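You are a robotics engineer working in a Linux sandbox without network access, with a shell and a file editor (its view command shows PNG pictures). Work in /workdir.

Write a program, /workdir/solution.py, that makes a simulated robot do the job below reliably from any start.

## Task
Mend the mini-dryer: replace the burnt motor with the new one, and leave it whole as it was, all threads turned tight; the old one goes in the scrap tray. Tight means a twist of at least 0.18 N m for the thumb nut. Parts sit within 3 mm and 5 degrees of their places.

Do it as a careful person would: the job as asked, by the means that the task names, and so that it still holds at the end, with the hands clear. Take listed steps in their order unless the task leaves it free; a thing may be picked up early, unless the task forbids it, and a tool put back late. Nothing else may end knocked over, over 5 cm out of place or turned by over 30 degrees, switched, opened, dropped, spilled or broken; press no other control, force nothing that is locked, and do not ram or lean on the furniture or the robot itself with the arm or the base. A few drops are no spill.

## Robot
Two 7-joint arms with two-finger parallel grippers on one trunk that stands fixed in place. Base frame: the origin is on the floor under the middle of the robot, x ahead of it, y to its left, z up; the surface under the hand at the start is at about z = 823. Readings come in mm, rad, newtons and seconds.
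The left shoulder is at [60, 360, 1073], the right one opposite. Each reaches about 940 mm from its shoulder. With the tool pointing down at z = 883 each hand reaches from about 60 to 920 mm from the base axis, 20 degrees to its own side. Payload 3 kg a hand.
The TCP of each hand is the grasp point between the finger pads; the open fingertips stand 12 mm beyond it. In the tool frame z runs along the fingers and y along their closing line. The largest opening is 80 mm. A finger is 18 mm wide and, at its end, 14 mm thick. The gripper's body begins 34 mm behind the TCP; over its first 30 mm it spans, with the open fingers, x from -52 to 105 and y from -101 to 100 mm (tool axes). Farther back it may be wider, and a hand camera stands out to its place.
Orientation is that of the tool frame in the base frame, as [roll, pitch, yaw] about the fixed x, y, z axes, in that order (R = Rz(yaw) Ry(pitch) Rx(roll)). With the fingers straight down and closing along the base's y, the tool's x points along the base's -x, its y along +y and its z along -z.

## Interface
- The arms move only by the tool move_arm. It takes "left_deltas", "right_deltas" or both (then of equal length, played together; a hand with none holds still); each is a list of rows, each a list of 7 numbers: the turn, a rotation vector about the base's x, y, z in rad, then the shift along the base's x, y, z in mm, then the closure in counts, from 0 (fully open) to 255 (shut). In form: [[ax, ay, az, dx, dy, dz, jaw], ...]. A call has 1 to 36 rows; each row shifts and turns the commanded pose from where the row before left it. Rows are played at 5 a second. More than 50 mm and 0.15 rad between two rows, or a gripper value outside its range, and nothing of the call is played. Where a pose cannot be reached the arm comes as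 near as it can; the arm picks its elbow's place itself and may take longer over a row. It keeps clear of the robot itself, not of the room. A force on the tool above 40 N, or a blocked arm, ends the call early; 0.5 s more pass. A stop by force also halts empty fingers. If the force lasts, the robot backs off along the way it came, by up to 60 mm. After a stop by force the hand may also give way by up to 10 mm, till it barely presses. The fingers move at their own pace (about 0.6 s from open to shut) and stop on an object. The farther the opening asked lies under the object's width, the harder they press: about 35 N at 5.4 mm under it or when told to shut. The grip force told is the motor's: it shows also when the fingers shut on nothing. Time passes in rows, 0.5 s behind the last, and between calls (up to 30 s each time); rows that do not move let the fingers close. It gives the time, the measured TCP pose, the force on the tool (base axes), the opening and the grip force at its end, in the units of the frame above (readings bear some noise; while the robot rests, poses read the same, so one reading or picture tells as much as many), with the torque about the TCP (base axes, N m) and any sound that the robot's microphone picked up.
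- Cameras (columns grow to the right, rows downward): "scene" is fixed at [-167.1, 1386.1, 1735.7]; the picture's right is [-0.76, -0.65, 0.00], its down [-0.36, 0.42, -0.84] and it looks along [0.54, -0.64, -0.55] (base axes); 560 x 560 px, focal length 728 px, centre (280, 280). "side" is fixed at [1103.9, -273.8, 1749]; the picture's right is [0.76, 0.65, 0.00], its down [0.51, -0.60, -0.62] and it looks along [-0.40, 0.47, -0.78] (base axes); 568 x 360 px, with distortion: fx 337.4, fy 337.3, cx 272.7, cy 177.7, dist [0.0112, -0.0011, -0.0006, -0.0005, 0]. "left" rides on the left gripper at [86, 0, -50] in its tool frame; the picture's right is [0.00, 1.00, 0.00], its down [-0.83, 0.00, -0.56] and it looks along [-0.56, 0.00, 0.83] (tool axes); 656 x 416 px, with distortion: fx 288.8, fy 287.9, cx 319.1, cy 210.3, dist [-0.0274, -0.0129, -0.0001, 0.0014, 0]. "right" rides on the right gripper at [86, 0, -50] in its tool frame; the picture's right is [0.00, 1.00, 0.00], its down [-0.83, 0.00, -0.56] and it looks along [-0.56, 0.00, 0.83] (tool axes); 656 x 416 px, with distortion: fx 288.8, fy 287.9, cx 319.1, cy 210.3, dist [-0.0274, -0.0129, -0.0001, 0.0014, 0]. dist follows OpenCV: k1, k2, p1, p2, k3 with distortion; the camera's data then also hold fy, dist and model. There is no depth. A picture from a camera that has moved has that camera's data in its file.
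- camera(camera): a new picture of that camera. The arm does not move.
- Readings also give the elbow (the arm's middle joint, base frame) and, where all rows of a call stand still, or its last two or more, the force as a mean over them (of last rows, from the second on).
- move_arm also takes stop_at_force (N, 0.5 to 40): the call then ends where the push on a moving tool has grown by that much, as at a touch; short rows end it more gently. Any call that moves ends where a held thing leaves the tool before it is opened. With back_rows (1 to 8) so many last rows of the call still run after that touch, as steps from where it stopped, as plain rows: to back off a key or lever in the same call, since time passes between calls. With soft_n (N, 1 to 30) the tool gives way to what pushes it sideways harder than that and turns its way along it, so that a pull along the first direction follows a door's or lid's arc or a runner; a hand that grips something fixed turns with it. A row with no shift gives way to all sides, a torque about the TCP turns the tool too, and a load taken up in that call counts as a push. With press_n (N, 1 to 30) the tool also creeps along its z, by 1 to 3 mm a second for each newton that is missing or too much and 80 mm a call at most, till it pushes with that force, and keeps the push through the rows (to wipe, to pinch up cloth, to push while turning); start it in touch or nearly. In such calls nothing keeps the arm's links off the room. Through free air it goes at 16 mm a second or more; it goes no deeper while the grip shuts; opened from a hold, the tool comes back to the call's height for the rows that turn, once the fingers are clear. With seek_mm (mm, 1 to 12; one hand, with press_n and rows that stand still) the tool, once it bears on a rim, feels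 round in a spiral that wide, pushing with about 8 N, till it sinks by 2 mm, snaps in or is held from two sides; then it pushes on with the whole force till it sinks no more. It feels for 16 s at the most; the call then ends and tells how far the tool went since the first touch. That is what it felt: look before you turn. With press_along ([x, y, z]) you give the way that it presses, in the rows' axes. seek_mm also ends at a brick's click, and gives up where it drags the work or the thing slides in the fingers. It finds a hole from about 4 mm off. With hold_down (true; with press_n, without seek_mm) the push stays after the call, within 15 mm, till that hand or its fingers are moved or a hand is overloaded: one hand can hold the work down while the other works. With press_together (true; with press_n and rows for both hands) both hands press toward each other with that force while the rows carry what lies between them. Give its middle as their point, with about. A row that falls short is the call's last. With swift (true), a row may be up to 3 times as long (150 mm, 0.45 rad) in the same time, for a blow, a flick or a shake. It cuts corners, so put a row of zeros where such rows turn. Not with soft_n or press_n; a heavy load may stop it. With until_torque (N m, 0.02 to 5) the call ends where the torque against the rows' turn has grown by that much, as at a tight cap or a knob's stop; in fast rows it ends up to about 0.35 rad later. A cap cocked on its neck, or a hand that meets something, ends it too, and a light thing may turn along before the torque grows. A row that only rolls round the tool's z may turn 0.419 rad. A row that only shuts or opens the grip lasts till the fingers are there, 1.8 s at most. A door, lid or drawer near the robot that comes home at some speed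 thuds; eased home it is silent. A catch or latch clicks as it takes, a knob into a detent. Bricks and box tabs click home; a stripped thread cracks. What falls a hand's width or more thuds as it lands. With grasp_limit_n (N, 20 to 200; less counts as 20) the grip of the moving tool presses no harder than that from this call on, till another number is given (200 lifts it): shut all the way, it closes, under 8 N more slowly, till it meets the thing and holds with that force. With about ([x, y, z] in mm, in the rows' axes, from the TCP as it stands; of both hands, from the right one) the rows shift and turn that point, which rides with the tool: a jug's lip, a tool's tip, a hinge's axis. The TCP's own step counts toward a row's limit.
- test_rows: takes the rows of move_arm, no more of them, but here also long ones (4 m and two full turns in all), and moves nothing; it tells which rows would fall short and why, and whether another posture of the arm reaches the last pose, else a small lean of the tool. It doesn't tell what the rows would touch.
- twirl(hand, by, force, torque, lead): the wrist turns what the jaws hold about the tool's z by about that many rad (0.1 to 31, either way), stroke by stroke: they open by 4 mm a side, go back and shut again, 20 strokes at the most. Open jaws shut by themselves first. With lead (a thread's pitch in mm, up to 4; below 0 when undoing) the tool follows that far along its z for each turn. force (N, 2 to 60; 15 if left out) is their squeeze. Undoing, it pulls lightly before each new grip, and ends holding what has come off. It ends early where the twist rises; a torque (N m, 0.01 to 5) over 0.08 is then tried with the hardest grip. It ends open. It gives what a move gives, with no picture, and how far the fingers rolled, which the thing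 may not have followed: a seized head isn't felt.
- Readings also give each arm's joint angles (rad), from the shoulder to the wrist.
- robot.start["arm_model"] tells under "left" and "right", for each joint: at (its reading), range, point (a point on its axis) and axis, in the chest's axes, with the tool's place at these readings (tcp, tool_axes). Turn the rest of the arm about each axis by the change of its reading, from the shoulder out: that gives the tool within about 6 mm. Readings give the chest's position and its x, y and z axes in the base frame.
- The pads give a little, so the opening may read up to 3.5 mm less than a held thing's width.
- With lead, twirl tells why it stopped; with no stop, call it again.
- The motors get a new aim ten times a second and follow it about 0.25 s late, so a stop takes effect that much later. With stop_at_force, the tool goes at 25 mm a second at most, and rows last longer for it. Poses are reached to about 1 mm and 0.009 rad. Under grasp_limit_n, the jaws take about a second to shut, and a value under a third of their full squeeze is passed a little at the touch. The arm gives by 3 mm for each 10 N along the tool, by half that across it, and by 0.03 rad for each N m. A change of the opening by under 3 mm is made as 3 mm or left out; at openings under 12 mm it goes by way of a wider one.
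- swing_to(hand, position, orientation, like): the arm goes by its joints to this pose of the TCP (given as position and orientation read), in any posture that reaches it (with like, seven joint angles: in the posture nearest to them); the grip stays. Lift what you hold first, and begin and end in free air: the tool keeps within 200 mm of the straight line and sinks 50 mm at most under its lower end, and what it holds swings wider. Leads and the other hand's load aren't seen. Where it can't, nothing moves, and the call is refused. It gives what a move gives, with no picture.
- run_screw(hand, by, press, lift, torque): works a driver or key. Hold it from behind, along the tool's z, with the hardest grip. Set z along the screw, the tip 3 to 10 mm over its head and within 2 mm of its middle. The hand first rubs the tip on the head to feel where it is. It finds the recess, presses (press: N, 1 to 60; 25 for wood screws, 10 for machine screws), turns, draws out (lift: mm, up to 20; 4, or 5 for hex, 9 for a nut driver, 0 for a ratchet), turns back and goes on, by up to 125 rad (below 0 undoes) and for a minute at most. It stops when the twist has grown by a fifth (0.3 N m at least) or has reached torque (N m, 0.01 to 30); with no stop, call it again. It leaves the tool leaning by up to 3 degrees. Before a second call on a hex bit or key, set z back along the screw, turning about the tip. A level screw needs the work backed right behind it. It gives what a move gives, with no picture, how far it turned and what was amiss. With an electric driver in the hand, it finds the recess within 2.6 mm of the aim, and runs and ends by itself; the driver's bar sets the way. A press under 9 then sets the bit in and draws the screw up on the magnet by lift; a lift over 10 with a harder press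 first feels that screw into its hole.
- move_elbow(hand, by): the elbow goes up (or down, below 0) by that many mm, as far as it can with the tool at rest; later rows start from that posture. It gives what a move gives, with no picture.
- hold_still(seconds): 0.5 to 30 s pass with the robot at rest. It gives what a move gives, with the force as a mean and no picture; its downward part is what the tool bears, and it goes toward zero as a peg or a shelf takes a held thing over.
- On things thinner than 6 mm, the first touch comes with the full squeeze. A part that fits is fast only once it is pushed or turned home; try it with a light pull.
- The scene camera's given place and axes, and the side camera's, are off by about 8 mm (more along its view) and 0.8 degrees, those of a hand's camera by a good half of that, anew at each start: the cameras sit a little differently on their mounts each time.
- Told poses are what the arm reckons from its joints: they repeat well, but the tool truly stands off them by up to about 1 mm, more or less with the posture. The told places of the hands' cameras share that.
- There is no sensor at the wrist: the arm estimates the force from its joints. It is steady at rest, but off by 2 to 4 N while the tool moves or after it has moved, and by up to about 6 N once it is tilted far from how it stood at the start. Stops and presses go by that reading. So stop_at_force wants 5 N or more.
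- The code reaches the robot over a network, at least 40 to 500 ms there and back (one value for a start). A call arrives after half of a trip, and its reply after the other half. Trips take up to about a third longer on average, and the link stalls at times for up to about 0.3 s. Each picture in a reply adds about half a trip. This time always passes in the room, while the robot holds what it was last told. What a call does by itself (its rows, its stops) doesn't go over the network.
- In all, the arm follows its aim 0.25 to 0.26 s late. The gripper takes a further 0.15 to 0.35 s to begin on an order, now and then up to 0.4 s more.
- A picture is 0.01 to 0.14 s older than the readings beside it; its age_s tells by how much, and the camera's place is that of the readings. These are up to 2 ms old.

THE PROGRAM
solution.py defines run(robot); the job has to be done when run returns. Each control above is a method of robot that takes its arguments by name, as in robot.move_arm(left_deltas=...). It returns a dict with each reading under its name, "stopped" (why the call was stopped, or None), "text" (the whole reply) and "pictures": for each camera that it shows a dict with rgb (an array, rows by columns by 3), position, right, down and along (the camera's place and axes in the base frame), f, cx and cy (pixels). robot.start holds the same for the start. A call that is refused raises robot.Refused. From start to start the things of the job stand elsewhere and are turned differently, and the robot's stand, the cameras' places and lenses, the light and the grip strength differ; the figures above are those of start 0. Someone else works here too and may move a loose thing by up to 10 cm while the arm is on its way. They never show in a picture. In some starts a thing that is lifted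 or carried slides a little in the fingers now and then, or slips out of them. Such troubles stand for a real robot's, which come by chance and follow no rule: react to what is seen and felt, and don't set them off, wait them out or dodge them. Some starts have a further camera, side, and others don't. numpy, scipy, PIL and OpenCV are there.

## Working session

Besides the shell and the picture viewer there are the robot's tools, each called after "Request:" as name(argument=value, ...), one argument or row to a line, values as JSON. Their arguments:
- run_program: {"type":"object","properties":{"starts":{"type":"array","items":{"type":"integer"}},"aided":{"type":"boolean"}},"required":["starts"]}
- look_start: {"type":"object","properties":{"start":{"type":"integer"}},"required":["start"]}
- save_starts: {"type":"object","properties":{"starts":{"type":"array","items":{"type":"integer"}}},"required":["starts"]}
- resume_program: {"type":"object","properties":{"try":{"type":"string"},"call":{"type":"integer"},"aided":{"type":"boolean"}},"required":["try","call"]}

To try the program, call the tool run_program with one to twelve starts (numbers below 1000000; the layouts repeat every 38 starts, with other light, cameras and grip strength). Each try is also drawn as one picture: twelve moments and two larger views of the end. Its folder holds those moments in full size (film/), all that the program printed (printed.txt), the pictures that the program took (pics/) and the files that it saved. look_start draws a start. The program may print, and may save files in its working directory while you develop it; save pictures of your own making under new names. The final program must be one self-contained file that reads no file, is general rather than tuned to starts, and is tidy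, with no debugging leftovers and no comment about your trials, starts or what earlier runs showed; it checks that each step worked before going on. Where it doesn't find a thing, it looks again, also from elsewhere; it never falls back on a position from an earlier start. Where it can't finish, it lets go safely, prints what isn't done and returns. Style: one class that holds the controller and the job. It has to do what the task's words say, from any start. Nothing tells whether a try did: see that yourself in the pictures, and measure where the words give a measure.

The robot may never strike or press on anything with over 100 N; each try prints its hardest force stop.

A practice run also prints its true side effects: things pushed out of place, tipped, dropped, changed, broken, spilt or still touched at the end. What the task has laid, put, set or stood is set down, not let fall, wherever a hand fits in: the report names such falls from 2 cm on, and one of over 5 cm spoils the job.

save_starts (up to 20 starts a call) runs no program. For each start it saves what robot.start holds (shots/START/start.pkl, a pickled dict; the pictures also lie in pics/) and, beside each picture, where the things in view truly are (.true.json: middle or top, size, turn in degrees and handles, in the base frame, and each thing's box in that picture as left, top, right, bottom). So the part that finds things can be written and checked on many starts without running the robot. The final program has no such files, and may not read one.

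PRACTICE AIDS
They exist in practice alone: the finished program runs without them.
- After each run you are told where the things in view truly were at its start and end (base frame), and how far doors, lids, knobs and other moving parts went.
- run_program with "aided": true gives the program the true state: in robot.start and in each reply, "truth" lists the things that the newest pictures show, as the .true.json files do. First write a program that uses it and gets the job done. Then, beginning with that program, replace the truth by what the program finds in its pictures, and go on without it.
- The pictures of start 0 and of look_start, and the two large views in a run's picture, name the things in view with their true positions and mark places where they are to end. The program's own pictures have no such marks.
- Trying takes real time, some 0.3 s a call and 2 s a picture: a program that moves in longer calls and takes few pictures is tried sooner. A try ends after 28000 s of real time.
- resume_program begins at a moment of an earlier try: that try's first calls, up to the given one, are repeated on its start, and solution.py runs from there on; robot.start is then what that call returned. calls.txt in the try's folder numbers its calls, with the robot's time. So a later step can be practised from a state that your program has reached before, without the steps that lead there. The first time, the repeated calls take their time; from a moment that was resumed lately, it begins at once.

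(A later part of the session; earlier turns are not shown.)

View /tmp/a.png

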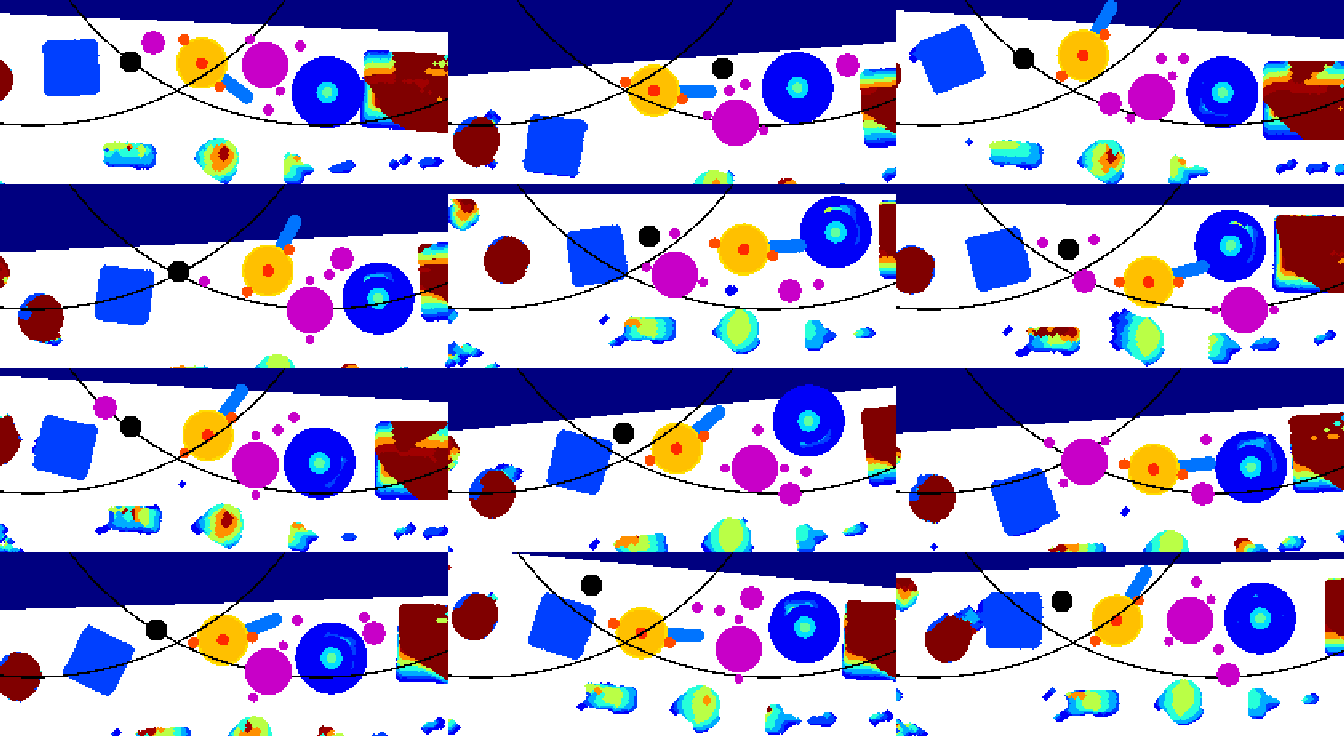

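```bash
cd /workdir && wc -l dev/*.py && cat dev/vision.py
```

```text
   50 dev/base.py
   22 dev/e1.py
   11 dev/e2.py
    8 dev/ed.py
   56 dev/hook.py
  839 dev/job.py
   45 dev/off.py
   28 dev/t6.py
  554 dev/vision.py
   21 dev/vw.py
   26 dev/x1.py
 1660 total
"""Replace the burnt motor of the mini-dryer.

The left hand undoes the two thumb nuts, lays them, the grille and the air filter on free bench, lifts the
burnt motor out and builds the dryer up again round the new one. The right hand takes the burnt motor on
to the scrap tray where the left one cannot reach it. Everything is found with the hand cameras, which are
first calibrated on the dots of the grille.

Lengths are in mm, angles in rad. A pose is a 4 x 4 matrix in the base frame; that of a part has its origin
in the middle of the part's foot and z along its axis.
"""
from collections import namedtuple
from functools import cache, partial
from itertools import product

import cv2
import numpy as np
from numpy.linalg import inv, norm
from scipy import ndimage, optimize, spatial, stats
from scipy.spatial.transform import Rotation

DEG = np.pi / 180
UP, LEVEL = np.array([0.0, 0.0, 1.0]), np.array([1.0, 1.0, 0.0])

# The dryer, the spare part's board and the scrap tray. Heights count from the bench.
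MOTOR_SEAT, MOTOR_COLLAR, FILTER_SEAT, BOSS_TOP, GRILLE_SEAT = 35.0, 47.0, 85.0, 107.0, 105.0
RIM_TOP, PLATE_TOP, NUT_ON_THREAD, STUD_TIP = 111.5, 117.0, 123.0, 129.7
STUD_OFFSET, THREAD_PITCH = 74.0, 1.0
NOZZLE = np.array([[reach * np.cos(16 * DEG), reach * np.sin(16 * DEG), 25] for reach in range(70, 141, 10)])
BOARD_TOP, TRAY_FLOOR, TRAY_RIM, TRAY_SIDE = 8.0, 4.0, 30.0, 140.0
DOT_RINGS = ((23.0, 14), (33.0, 20), (43.0, 26), (52.0, 32))
DOT_HEIGHT = PLATE_TOP - GRILLE_SEAT
DOTS = np.array([[radius * np.cos(angle), radius * np.sin(angle), DOT_HEIGHT]
                 for radius, count in DOT_RINGS for angle in np.arange(count) * 2 * np.pi / count])


def arc(radius, height, count, span=2 * np.pi):
    """Outline points (radius, height, angle from the camera's side, 0) on a level circle."""
    return [(radius, height, span * ((i + 0.5) / count - 0.5), 0) for i in range(count)]


def flanks(radius, low, high, count):
    """Outline points (radius, height, 0, side) on the two upright edges of a cylinder's silhouette."""
    return [(radius, height, 0, side) for height in np.linspace(low, high, count) for side in (-1, 1)]


# edges and colours: what a picture shows of it. solid: upright drums (x, y, radius, top); later ones cut into
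# earlier ones. levels: the heights its foot may stand at, its seat first. grip: the TCP's height over its foot.
# width, opening, squeeze: the jaws on it, before it, and their most force.
Part = namedtuple("Part", "name edges colours solid levels grip width opening squeeze",
                  defaults=((), (0,), 0, 0, 0, 200))
NUT_EDGES = arc(12.3, 19.1, 36) + arc(13.6, 3.8, 24, 2.4) + flanks(13.6, 6, 16, 5)
MOTOR_EDGES = (arc(13, 70, 24) + arc(11.2, 72, 12) + arc(26.3, 47.7, 28, 4.6) + arc(24.3, 50, 10, 3)
               + arc(13, 50, 8, 2.4) + arc(25.6, 0, 16, 2.4) + flanks(13, 54, 66, 3) + flanks(26.3, 5, 44, 9))
MOTOR_WINDINGS = arc(19.5, 50, 12, 4) + arc(26, 38, 6, 1.6)
NUTS = [Part(name, NUT_EDGES, {"yellow": arc(8, 19, 8) + arc(13.5, 9, 8, 2)}, [(0, 0, 14, 19)],
             (PLATE_TOP, NUT_ON_THREAD, 0), grip=15, width=27, opening=46)
        for name in ("first thumb nut", "second thumb nut")]
GRILLE = Part("intake grille", None, None,
              [(0, 0, 59, 12), (STUD_OFFSET, 0, 12, 12), (-STUD_OFFSET, 0, 12, 12), (0, 0, 15, 37)],
              (GRILLE_SEAT, 0), grip=28, width=30, opening=50)
FILTER = Part("air filter", arc(29, 22, 48) + arc(13.9, 22, 28) + arc(29, 0, 12, 2),
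              {"amber": arc(18, 22, 10) + arc(25, 22, 14)}, [(0, 0, 29, 22)], (FILTER_SEAT, BOSS_TOP, 0),
              grip=17, width=58, opening=68, squeeze=20)
OLD_MOTOR = Part("burnt motor", MOTOR_EDGES, {"grey": arc(6, 72, 6), "dark": MOTOR_WINDINGS},
                 [(0, 0, 27, 50), (0, 0, 13, 72)], (MOTOR_SEAT, MOTOR_COLLAR, TRAY_FLOOR, 0),
                 grip=65, width=26, opening=48)
NEW_MOTOR = OLD_MOTOR._replace(name="new motor", colours={"grey": arc(6, 72, 6), "copper": MOTOR_WINDINGS},
                               levels=(MOTOR_SEAT, MOTOR_COLLAR, BOARD_TOP, 0))
MOTOR_BODY_GRIP = {"grip": 42, "width": 53, "opening": 74}  # for a motor that lies on its side
PARTS = (*NUTS, GRILLE, FILTER, OLD_MOTOR, NEW_MOTOR)
HOUSING = Part("dryer", arc(59, RIM_TOP, 72) + arc(54.7, RIM_TOP, 96), {"purple": arc(57, RIM_TOP, 24, np.pi)},
               [(x, y, 17, 41) for x, y, _ in NOZZLE] + [(0, 0, 65, RIM_TOP), (0, 0, 55, MOTOR_COLLAR)]
               + [(side * STUD_OFFSET, 0, *drum) for side in (-1, 1) for drum in ((13, RIM_TOP), (4, STUD_TIP))],
               grip=125, opening=50)
STUD = Part("stud", arc(2, STUD_TIP, 16) + arc(3, STUD_TIP - 1.5, 16) + flanks(3, 118, 127, 8), {})


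def radius_of(part):
    return max(radius for _, _, radius, _ in part.solid)


def height_of(part):
    return max(top for _, _, _, top in part.solid)


def underside(part, feet, axes):
    """The z of the lowest point of a round part with its foot and axis so."""
    rise, spread = axes[..., 2], norm(axes[..., :2], axis=-1)
    return feet[..., 2] + np.min([np.minimum(top * rise, 0) - radius * spread for _, _, radius, top in part.solid], axis=0)


# ------------------------------------------------------------------------------------------------ poses

def upright(position, yaw=0.0):
    pose = np.eye(4)
    pose[:3, :3] = Rotation.from_euler("z", yaw).as_matrix()
    pose[:3, 3] = position
    return pose


def tool_pose(position, yaw, lean=0.0):
    """Fingers down, the camera looking toward yaw; lean tips the fingers that way too."""
    pose = upright(position)
    pose[:3, :3] = Rotation.from_euler("yz", [np.pi - lean, yaw]).as_matrix()
    return pose


def place_of(pose):
    return pose[:3, 3].copy()


def yaw_of(pose):
    return np.arctan2(-pose[0, 1], pose[1, 1])


def tilt_of(pose):
    return np.arccos(np.clip(pose[2, 2], -1, 1))


def lean_of(pose):
    return np.arcsin(pose[:3, 2] @ heading(yaw_of(pose)))


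def heading(yaw):
    return np.array([np.cos(yaw), np.sin(yaw), 0.0])


def wrapped(angle, period=2 * np.pi):
    return (angle + period / 2) % period - period / 2


def shifted(pose, shift, turn=(0, 0, 0)):
    """The pose shifted along the base's axes and turned, by a rotation vector, about its own origin."""
    moved = pose.copy()
    moved[:3, :3] = Rotation.from_rotvec(turn).as_matrix() @ pose[:3, :3]
    moved[:3, 3] += shift
    return moved


def at_height(pose, z):
    return shifted(pose, UP * (z - pose[2, 3]))


def transformed(pose, points):
    return np.asarray(points, float) @ pose[:3, :3].T + pose[:3, 3]


def square_grid(half, step):
    """Level offsets (n, n, 3) round a middle."""
    line = np.arange(-round(half / step), round(half / step) + 1) * float(step)
    return np.stack(np.meshgrid(line, line, [0.0], indexing="ij"), -1)[:, :, 0]


# --------------------------------------------------------------------------------------------- pictures

View = namedtuple("View", "pose lens distortion light edges colours")


def tones(rgb):
    """Log red over green, log green over blue and log brightness: the first two ignore exposure and shade."""
    red, green, blue = np.moveaxis(np.log(np.asarray(rgb, np.float32) + 4), -1, 0)
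    return np.stack([red - green, green - blue, (red + green + blue) / 3], -1)


def wood_tone(rgb):
    """The commonest brown of a picture of the bench. All colours are judged against it."""
    pixels = tones(cv2.blur(rgb, (5, 5)))[::4, ::4].reshape(-1, 3)
    pixels = pixels[(pixels[:, 0] > 0.13) & (pixels[:, 0] < 0.7) & (pixels[:, 1] > 0.36)]
    tone = np.median(pixels, axis=0)
    for _ in range(6):
        tone = pixels[norm(pixels[:, :2] - tone[:2], axis=1) < 0.12].mean(axis=0)
    return tone


def remounted(pose, mount):
    """A camera's told pose corrected by its mount error: a shift and a rotation vector in its own axes."""
    return pose @ shifted(np.eye(4), mount[:3], mount[3:])


def make_view(picture, mount, wood):
    rgb = np.ascontiguousarray(picture["rgb"], np.float32)
    pose = upright(picture["position"])
    pose[:3, :3] = np.transpose([picture["right"], picture["down"], picture["along"]])
    lens = np.array([[picture["f"], 0, picture["cx"]], [0, picture.get("fy", picture["f"]), picture["cy"]], [0, 0, 1]])
    features = tones(rgb + 8) * np.float32([1.2, 1.0, 1.5])
    across, down = (ndimage.gaussian_filter(features, (0.9, 0.9, 0), order=o) for o in ((0, 1, 0), (1, 0, 0)))
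    edges = np.stack([(across * across).sum(2), (across * down).sum(2), (down * down).sum(2)], -1)
    red, yellow, light = np.moveaxis(tones(cv2.GaussianBlur(rgb, (0, 0), 0.9)) - wood, -1, 0)
    grey = (np.abs(red + 0.28) < 0.16) & (np.abs(yellow + 0.48) < 0.18)
    colours = {
        "wood": (np.abs(red - 0.02) < 0.11) & (np.abs(yellow - 0.03) < 0.2) & (light > -1.0),
        "yellow": (yellow - 2 * red > 0.45) & (red < -0.04) & (red > -0.42),
        "amber": (np.abs(red - 0.02) < 0.13) & (yellow + 0.3 * light > 0.17),
        "purple": (np.abs(red - 0.15) < 0.33) & (yellow < -0.72),
        "red": (red > 0.25) & (np.abs(yellow + 0.5) < 0.2),
        "grey": grey,
        "dark": (red < -0.04) & (np.abs(yellow + 0.45) < 0.22) & (light < 0.1),
        "copper": ndimage.maximum_filter((red > 0.02) & (yellow > -0.35), 9) & ndimage.maximum_filter(red < -0.12, 9),
    }
    return View(remounted(pose, mount), lens, np.array(picture.get("dist", np.zeros(5)), float),
                features[..., 2] / 1.5, edges, colours)


def project(view, points):
    """Pixels of base-frame points; far outside the picture for those that the lens cannot see."""
    local = (np.asarray(points, float) - view.pose[:3, 3]) @ view.pose[:3, :3]
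    depth = np.maximum(local[..., 2], 1e-3)
    x, y = local[..., 0] / depth, local[..., 1] / depth
    k1, k2, p1, p2, k3 = view.distortion
    square = x * x + y * y
    gain = 1 + square * (k1 + square * (k2 + square * k3))
    bent = np.stack([x * gain + 2 * p1 * x * y + p2 * (square + 2 * x * x),
                     y * gain + 2 * p2 * x * y + p1 * (square + 2 * y * y)], -1)
    return np.where((square < 2.6)[..., None], bent * np.diag(view.lens)[:2] + view.lens[:2, 2], -100.0)


def unproject(view, pixels, z):
    """Where the rays of these pixels meet the level z."""
    flat = cv2.undistortPoints(np.array(pixels, float).reshape(-1, 1, 2), view.lens, view.distortion)[:, 0]
    rays = np.c_[flat, np.ones(len(flat))] @ view.pose[:3, :3].T
    return place_of(view.pose) + rays * ((z - view.pose[2, 3]) / rays[:, 2:])


def sample(image, pixels):
    """The image's values at any array of pixels, zero outside it."""
    flat = pixels.reshape(-1, 2).astype(np.float32)
    padded = np.resize(flat, (len(flat) // 256 + 1, 256, 2))
    values = cv2.remap(np.asarray(image, np.float32), padded, None, cv2.INTER_LINEAR)
    return values.reshape(-1, *image.shape[2:])[:len(flat)].reshape(pixels.shape[:-1] + image.shape[2:])


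# ------------------------------------------------------------------------------------------ round parts

SEEN, COLOURED = 0.25, 0.4  # the edge score and the colour score from which a part counts as seen


def surest(sightings):
    return max(sightings, key=lambda sighting: sighting[1])


def far_from(places, others):
    return np.all(norm(places[:, None] - np.reshape(others, (-1, 3)), axis=-1) > 22, axis=1)


def outline(view, model, places, axes):
    """Points and tangents (places, points, 3) of a round part's model as this camera faces it."""
    radius, height, angle, side = np.transpose(model)[..., None]
    axes = np.broadcast_to(axes, places.shape)[:, None]
    aside = np.cross(axes, place_of(view.pose) - places[:, None])
    distance = norm(aside, axis=-1, keepdims=True) + 1e-6
    aside, toward = aside / distance, np.cross(aside / distance, axes)
    angle = angle + side * np.arccos(np.minimum(radius / distance, 1))
    cos, sin = np.cos(angle), np.sin(angle)
    points = places[:, None] + height * axes + radius * (cos * toward + sin * aside)
    return points, np.where(side != 0, axes, cos * aside - sin * toward)


def edge_score(views, part, places, axes=UP):
    """For each place, how well the pictures' edges run along the part's outline: 0 by chance, 1 at best."""
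    total = 0
    for view in views:
        points, tangents = outline(view, part.edges, places, axes)
        pixels = project(view, points)
        along = project(view, points + 0.1 * tangents) - pixels
        u, v = np.moveaxis(along / (norm(along, axis=-1, keepdims=True) + 1e-9), -1, 0)
        uu, uv, vv = np.moveaxis(sample(view.edges, pixels), -1, 0)
        lengthwise = np.abs(uu * u * u + 2 * uv * u * v + vv * v * v)
        crosswise = np.abs(uu + vv - lengthwise)
        total = total + ((np.sqrt(crosswise) - np.sqrt(lengthwise)) / (np.sqrt(uu + vv) + 0.1)).mean(axis=1)
    return total / len(views)


def colour_score(views, part, places, axes=UP):
    """For each place, the share of its points that show the right colour, of the colour that fares worst."""
    shares = [np.mean([sample(view.colours[colour], project(view, outline(view, model, places, axes)[0])).mean(axis=1)
                       for view in views], axis=0) for colour, model in part.colours.items()]
    return np.min(shares + [np.ones(len(places))], axis=0)


def climb(score, count, step):
    """The offsets near zero at which the score is highest, and that score."""
    simplex = np.r_[np.zeros((1, count)), np.eye(count) * step]
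    best = optimize.minimize(lambda offsets: -score(offsets), simplex[0], method="Nelder-Mead",
                             options={"initial_simplex": simplex, "xatol": 0.02, "fatol": 1e-4})
    return best.x, -best.fun


def find_round(views, part, guess, spread, avoid=()):
    """Pose and edge score of a round part that lies like the guess, but aside; None, 0 without its colours."""
    step, axis = 1.5 if spread > 20 else 0.6, guess[:3, 2]
    places = place_of(guess) + square_grid(spread, step).reshape(-1, 3)
    places = places[far_from(places, avoid)]
    colour = colour_score(views, part, places, axis)
    likely = np.argsort(-colour)[:6000]
    likely = likely[colour[likely] > COLOURED]
    if not len(likely):
        return None, 0.0
    start = places[likely[np.argmax(edge_score(views, part, places[likely], axis) + 0.1 * colour[likely])]]
    shift, score = climb(lambda xy: edge_score(views, part, (start + [*xy, 0])[None], axis)[0], 2, step / 2)
    return shifted(guess, start + [*shift, 0] - place_of(guess)), score


def find_tumbled(views, part, ground, spread, avoid=()):
    """Pose and edge score of a round part that lies any way over the bench round a place; None, 0 without its colours.

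    A swarm of guesses (middle, axis) climbs the score at random, and its worse half is dropped again and again.
    """
    def feet(swarm):
        return swarm[:, :3] - swarm[:, 3:] * height_of(part) / 2, swarm[:, 3:]

    def scattered(swarm, reach):
        swarm = swarm + rng.normal(size=swarm.shape) * reach * np.repeat([1, 1.5 / radius_of(part)], 3)
        return np.c_[swarm[:, :3], swarm[:, 3:] / norm(swarm[:, 3:], axis=1, keepdims=True)]

    def merit(swarm):
        sunk = (ground[2] - 1 - underside(part, *feet(swarm))).clip(0)
        return edge_score(views, part, *feet(swarm)) + 0.3 * colour_score(views, part, *feet(swarm)) - 0.03 * sunk

    rng = np.random.default_rng(0)
    middles = ground + rng.uniform([-spread, -spread, 5], [spread, spread, 140], (150000, 3))
    middles = middles[far_from(middles - UP * height_of(part) / 2, avoid)]
    swarm = scattered(np.c_[middles, 0 * middles], 1)
    swarm = swarm[underside(part, *feet(swarm)) > ground[2] - 6]
    colours = np.concatenate([colour_score(views, part, *feet(some)) for some in np.array_split(swarm, 20)])
    swarm = swarm[np.argsort(-colours)[:6000]]
    merits = merit(swarm)
    for stage in range(7):
        for _ in range(round(4 * 1.7 ** stage)):
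            trials = scattered(swarm, 5 * 0.7 ** stage * rng.uniform(0.1, 1, (len(swarm), 1)))
            gains = merit(trials)
            swarm, merits = np.where((gains > merits)[:, None], trials, swarm), np.maximum(gains, merits)
        better = np.argsort(-merits)[:len(swarm) // 2]
        swarm, merits = swarm[better], merits[better]
    foot, axis = feet(swarm[:1])
    if colour_score(views, part, foot, axis)[0] < COLOURED or not far_from(foot, avoid)[0]:
        return None, 0.0
    tip = Rotation.align_vectors(axis, [UP])[0].as_rotvec()
    return shifted(upright(foot[0]), 0, tip), edge_score(views, part, foot, axis)[0]


def find_held(view, part, tool, in_hand):
    """A held round part's pose in the tool's frame, allowing for a slide down the pads, and its edge score."""
    def slid(down, degrees):
        return shifted(np.eye(4), down * UP, [0, degrees * DEG, 0]) @ in_hand

    def score(slide):
        pose = tool @ slid(*slide)
        return edge_score([view], part, place_of(pose)[None], pose[:3, 2])[0] - 0.02 * min(abs(slide[1]), 3)

    start = max((np.array([down, degrees]) for down in np.arange(-3, 14, 0.5) for degrees in range(-14, 15, 2)), key=score)
    change, best = climb(lambda offsets: score(start + offsets), 2, 0.3)
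    return slid(*(start + change)), best


def find_studs(views, housing, spread):
    """The housing's pose, turned by up to spread and refined to fit rim and studs, and the studs' edge score."""
    def studs(centre, yaws):
        arms = STUD_OFFSET * np.array([heading(yaw) for yaw in yaws])
        return (edge_score(views, STUD, centre + arms) + edge_score(views, STUD, centre - arms)) / 2

    def whole(offsets):
        centre = place_of(housing) + [*offsets[:2], 0]
        return studs(centre, [yaw + offsets[2] / STUD_OFFSET])[0] + edge_score(views, HOUSING, centre[None])[0]

    turns = yaw_of(housing) + np.arange(-spread, spread, 0.25 * DEG)
    yaw = turns[np.argmax(studs(place_of(housing), turns))]
    best, _ = climb(whole, 3, 0.3)
    pose = upright(place_of(housing) + [*best[:2], 0], yaw + best[2] / STUD_OFFSET)
    return pose, studs(place_of(pose), [yaw_of(pose)])[0]


def nozzle_first(views, housing):
    """The housing's pose, turned end for end if the views show its nozzle on the other side."""
    def shown(pose):
        pixels = [project(view, transformed(pose, NOZZLE[3:])) for view in views]
        return np.mean([sample(view.colours["grey"], seen) - sample(view.colours["wood"], seen)
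                        for view, seen in zip(views, pixels)])

    return max(housing, shifted(housing, 0, np.pi * UP), key=shown)


# ----------------------------------------------------------------------------------------------- grille

def bright_spots(view, pose, half):
    """Dot-sized bright spots in the plane of the plate of a grille at this pose, in that grille's x and y."""
    step = 0.5
    grid = square_grid(half, step) + UP * DOT_HEIGHT
    plate = sample(view.light, project(view, transformed(pose, grid)))
    spots = ndimage.gaussian_filter(plate, 1.5 / step) - ndimage.gaussian_filter(plate, 3 / step)
    peaks = (spots == ndimage.maximum_filter(spots, 11)) & (spots > 0.035) & (ndimage.minimum_filter(plate, 25) > 0)
    i, j = np.array(np.nonzero(peaks[1:-1, 1:-1])) + 1

    def vertex(before, after):
        return 0.5 * (before - after) / (before + after - 2 * spots[i, j] - 1e-9)

    return grid[i, j, :2] + step * np.c_[vertex(spots[i - 1, j], spots[i + 1, j]), vertex(spots[i, j - 1], spots[i, j + 1])]


def match_dots(view, guess, spread, scales=(1.0,)):
    """The grille's dots that the view shows near the guessed pose, as (model points, pixels), or None."""
    spots = bright_spots(view, guess, spread + 62)
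    if len(spots) < 14:
        return None
    tree = spatial.cKDTree(spots)
    centres = square_grid(spread, 1.5)[..., :2].reshape(-1, 2)
    radii = spatial.distance.cdist(centres, spots)
    profile = np.arange(0, 60, 0.25)
    votes = np.r_[sum(np.exp(-(profile - radius) ** 2 / 3) for radius, _ in DOT_RINGS) - 0.3, 0]
    turned = (DOTS[:, 0] + 1j * DOTS[:, 1]) * np.exp(1j * np.arange(-90, 90) * DEG)[:, None]
    best_fit, expected = 0, None
    for scale in scales:
        ring_votes = votes[np.minimum(radii * (4 / scale), len(profile)).astype(int)].sum(axis=1)
        for centre in centres[np.argsort(-ring_votes)[:6]]:
            trials = centre + scale * np.stack([turned.real, turned.imag], -1)
            fit = np.exp(-tree.query(trials)[0] ** 2 / 4).sum(axis=1)
            if fit.max() > best_fit:
                best_fit, expected = fit.max(), trials[fit.argmax()]
    if expected is None:
        return None
    for tolerance in (2.5, 1.5, 0.7):
        distance, nearest = tree.query(expected)
        matched = distance < tolerance
        mapping = cv2.findHomography(DOTS[matched, :2], spots[nearest[matched]])[0] if matched.sum() >= 14 else None
        if mapping is None:
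            return None
        expected = cv2.perspectiveTransform(DOTS[None, :, :2], mapping)[0]
    seen = np.c_[spots[nearest[matched]], DOTS[matched, 2]]
    return DOTS[matched], project(view, transformed(guess, seen))


def find_grille(view, guess, spread, scales=(1.0,)):
    """The grille's pose from its dots, turned by less than a quarter turn from the guess, or None."""
    dots = match_dots(view, guess, spread, scales)
    if dots is None:
        return None

    def misses(change):
        pose = shifted(guess, change[:3], change[3:])
        return (project(view, transformed(pose, dots[0])) - dots[1]).ravel()

    level = optimize.least_squares(lambda q: misses(np.r_[q[:3], 0, 0, q[3]]), np.zeros(4), x_scale="jac").x
    level = np.r_[level[:3], 0, 0, level[3]]
    free = optimize.least_squares(misses, level, x_scale="jac").x
    change = free if norm(free[3:5]) > 1.2 * DEG else level
    return shifted(guess, change[:3], change[3:]) if np.median(np.abs(misses(change))) < 0.5 else None


def fit_mount(sightings, grille):
    """A camera's mount error and the level grille's pose, from (view, dots) taken from several sides."""
    mount_spread = np.array([5.0] * 3 + [0.5 * DEG] * 3)
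    arm_spread = np.array([0.3] * 3 + [0.001] * 3)

    def misses(values):
        pose = shifted(grille, values[6:9], UP * values[9])
        parts = [values[:6] / mount_spread]
        for (view, (points, pixels)), arm_error in zip(sightings, values[10:].reshape(-1, 6)):
            true_view = view._replace(pose=remounted(view.pose, values[:6] + arm_error))
            parts += [(project(true_view, transformed(pose, points)) - pixels).ravel() / 0.3, arm_error / arm_spread]
        return np.concatenate(parts)

    best = optimize.least_squares(misses, np.zeros(10 + 6 * len(sightings)), loss="soft_l1", x_scale="jac").x
    return best[:6], shifted(grille, best[6:9], UP * best[9])


def nut_pairs(view, bench):
    """Rough grille poses: midway between two yellow blobs that lie like the dryer's nuts."""
    _, _, sizes, centres = cv2.connectedComponentsWithStats(view.colours["yellow"].astype(np.uint8))
    blobs = centres[1:][sizes[1:, cv2.CC_STAT_AREA] > 60]
    nuts = unproject(view, blobs, bench + PLATE_TOP + 10) if len(blobs) else []
    return [at_height(upright((a + b) / 2, np.arctan2(*(a - b)[1::-1])), bench + GRILLE_SEAT)
            for i, a in enumerate(nuts) for b in nuts[:i] if abs(norm(a - b) - 2 * STUD_OFFSET) < 20]


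# --------------------------------------------------------------------------------------- bench and tray

MAP_STEP = 4.0
MAP_CELLS = np.stack(np.meshgrid(np.arange(300, 1150, MAP_STEP), np.arange(-700, 900, MAP_STEP), [0.0],
                                 indexing="ij"), -1)[:, :, 0]
MAP_LEVELS = np.array([0.0, 20, 32, 50, 70, 95, 125, 165, 270])


def seen_as(view, colours, z):
    """The map's cells at the level z behind which the view shows one of these colours, the fingers aside."""
    mask = np.any([view.colours[colour] for colour in colours], axis=0)
    return sample(mask[:int(0.75 * len(mask))], project(view, MAP_CELLS + UP * z)) > 0.5


def blobs_on_map(mask):
    """The cells (n, 2) of each patch of a map, the largest first."""
    labels, _ = ndimage.label(mask)
    sizes = np.bincount(labels.ravel())[1:]
    return [MAP_CELLS[labels == label + 1, :2] for label in np.argsort(-sizes)[:4]]


def purple_things(view, bench):
    """Places on the bench where something purple of about the dryer's size stands."""
    patches = blobs_on_map(ndimage.binary_opening(seen_as(view, ["purple"], bench + 80)))
    return [np.r_[cells.mean(axis=0), bench] for cells in patches if len(cells) * MAP_STEP ** 2 > 600]


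def find_tray(view, bench):
    """The pose of the floor of the red, square scrap tray, or None."""
    for cells in blobs_on_map(ndimage.binary_opening(seen_as(view, ["red"], bench + TRAY_RIM / 2), np.ones((2, 2)))):
        centre, sides, angle = cv2.minAreaRect(cells.astype(np.float32))
        if np.abs(np.array(sides) - TRAY_SIDE - 10).max() < 22 and len(cells) * MAP_STEP ** 2 > TRAY_SIDE ** 2 / 2:
            return upright([*centre, bench + TRAY_FLOOR], angle * DEG)
    return None


def map_bench(views, bench):
    """For each cell, how high things may stand on it and how far it lies behind the bench's front edge; or None.

    A level is clear where some camera saw bare bench through it. The edge is taken only from cameras that stood
    behind it, since the bench's front has the colour of its top.
    """
    def cleared(colours, level):
        seen = np.any([seen_as(view, colours, bench + level) for view in views], axis=0)
        return ndimage.binary_closing(ndimage.binary_opening(seen), iterations=2)

    x, y = MAP_CELLS[..., 0], MAP_CELLS[..., 1]
    wood = cleared(["wood"], 0)
    labels, _ = ndimage.label(ndimage.binary_opening(wood, iterations=3))
    top = (labels > 0) & (np.bincount(labels.ravel())[labels] * MAP_STEP ** 2 > 20000)
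    top &= np.any([seen_as(view, ["wood"], bench) & (x < view.pose[0, 3] + 15) for view in views], axis=0)
    columns = top.any(axis=0) & (np.abs(y[0]) < 600)
    if columns.sum() < 50:
        return None
    slope, front = stats.siegelslopes(x[top.argmax(axis=0), 0][columns], y[0, columns])
    depth = x - front - slope * y
    clear = [cleared(["wood", "red"] if level > TRAY_RIM else ["wood"], level) for level in MAP_LEVELS[:-1]]
    return MAP_LEVELS[np.argmax(clear + [np.ones_like(wood)], axis=0)] * (depth > 12), depth


def disc(centre, radius):
    return norm(MAP_CELLS[..., :2] - centre[:2], axis=-1) < radius


def relief_of(part, pose, bench):
    """The map of how high a part at this pose stands over the bench."""
    relief = np.zeros(MAP_CELLS.shape[:2])
    for x, y, radius, top in part.solid:
        relief[disc(transformed(pose, [x, y, 0]), radius)] = round(pose[2, 3] + top - bench)
    return relief


def margin_map(free):
    """For each cell, how far it lies inside the free area; negative outside."""
    return (ndimage.distance_transform_edt(free) - ndimage.distance_transform_edt(~free)) * MAP_STEP


def cell_of(points):
    index = np.round((np.asarray(points)[..., :2] - MAP_CELLS[0, 0, :2]) / MAP_STEP).astype(int)
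    index = np.clip(index, 0, np.array(MAP_CELLS.shape[:2]) - 1)
    return index[..., 0], index[..., 1]
```

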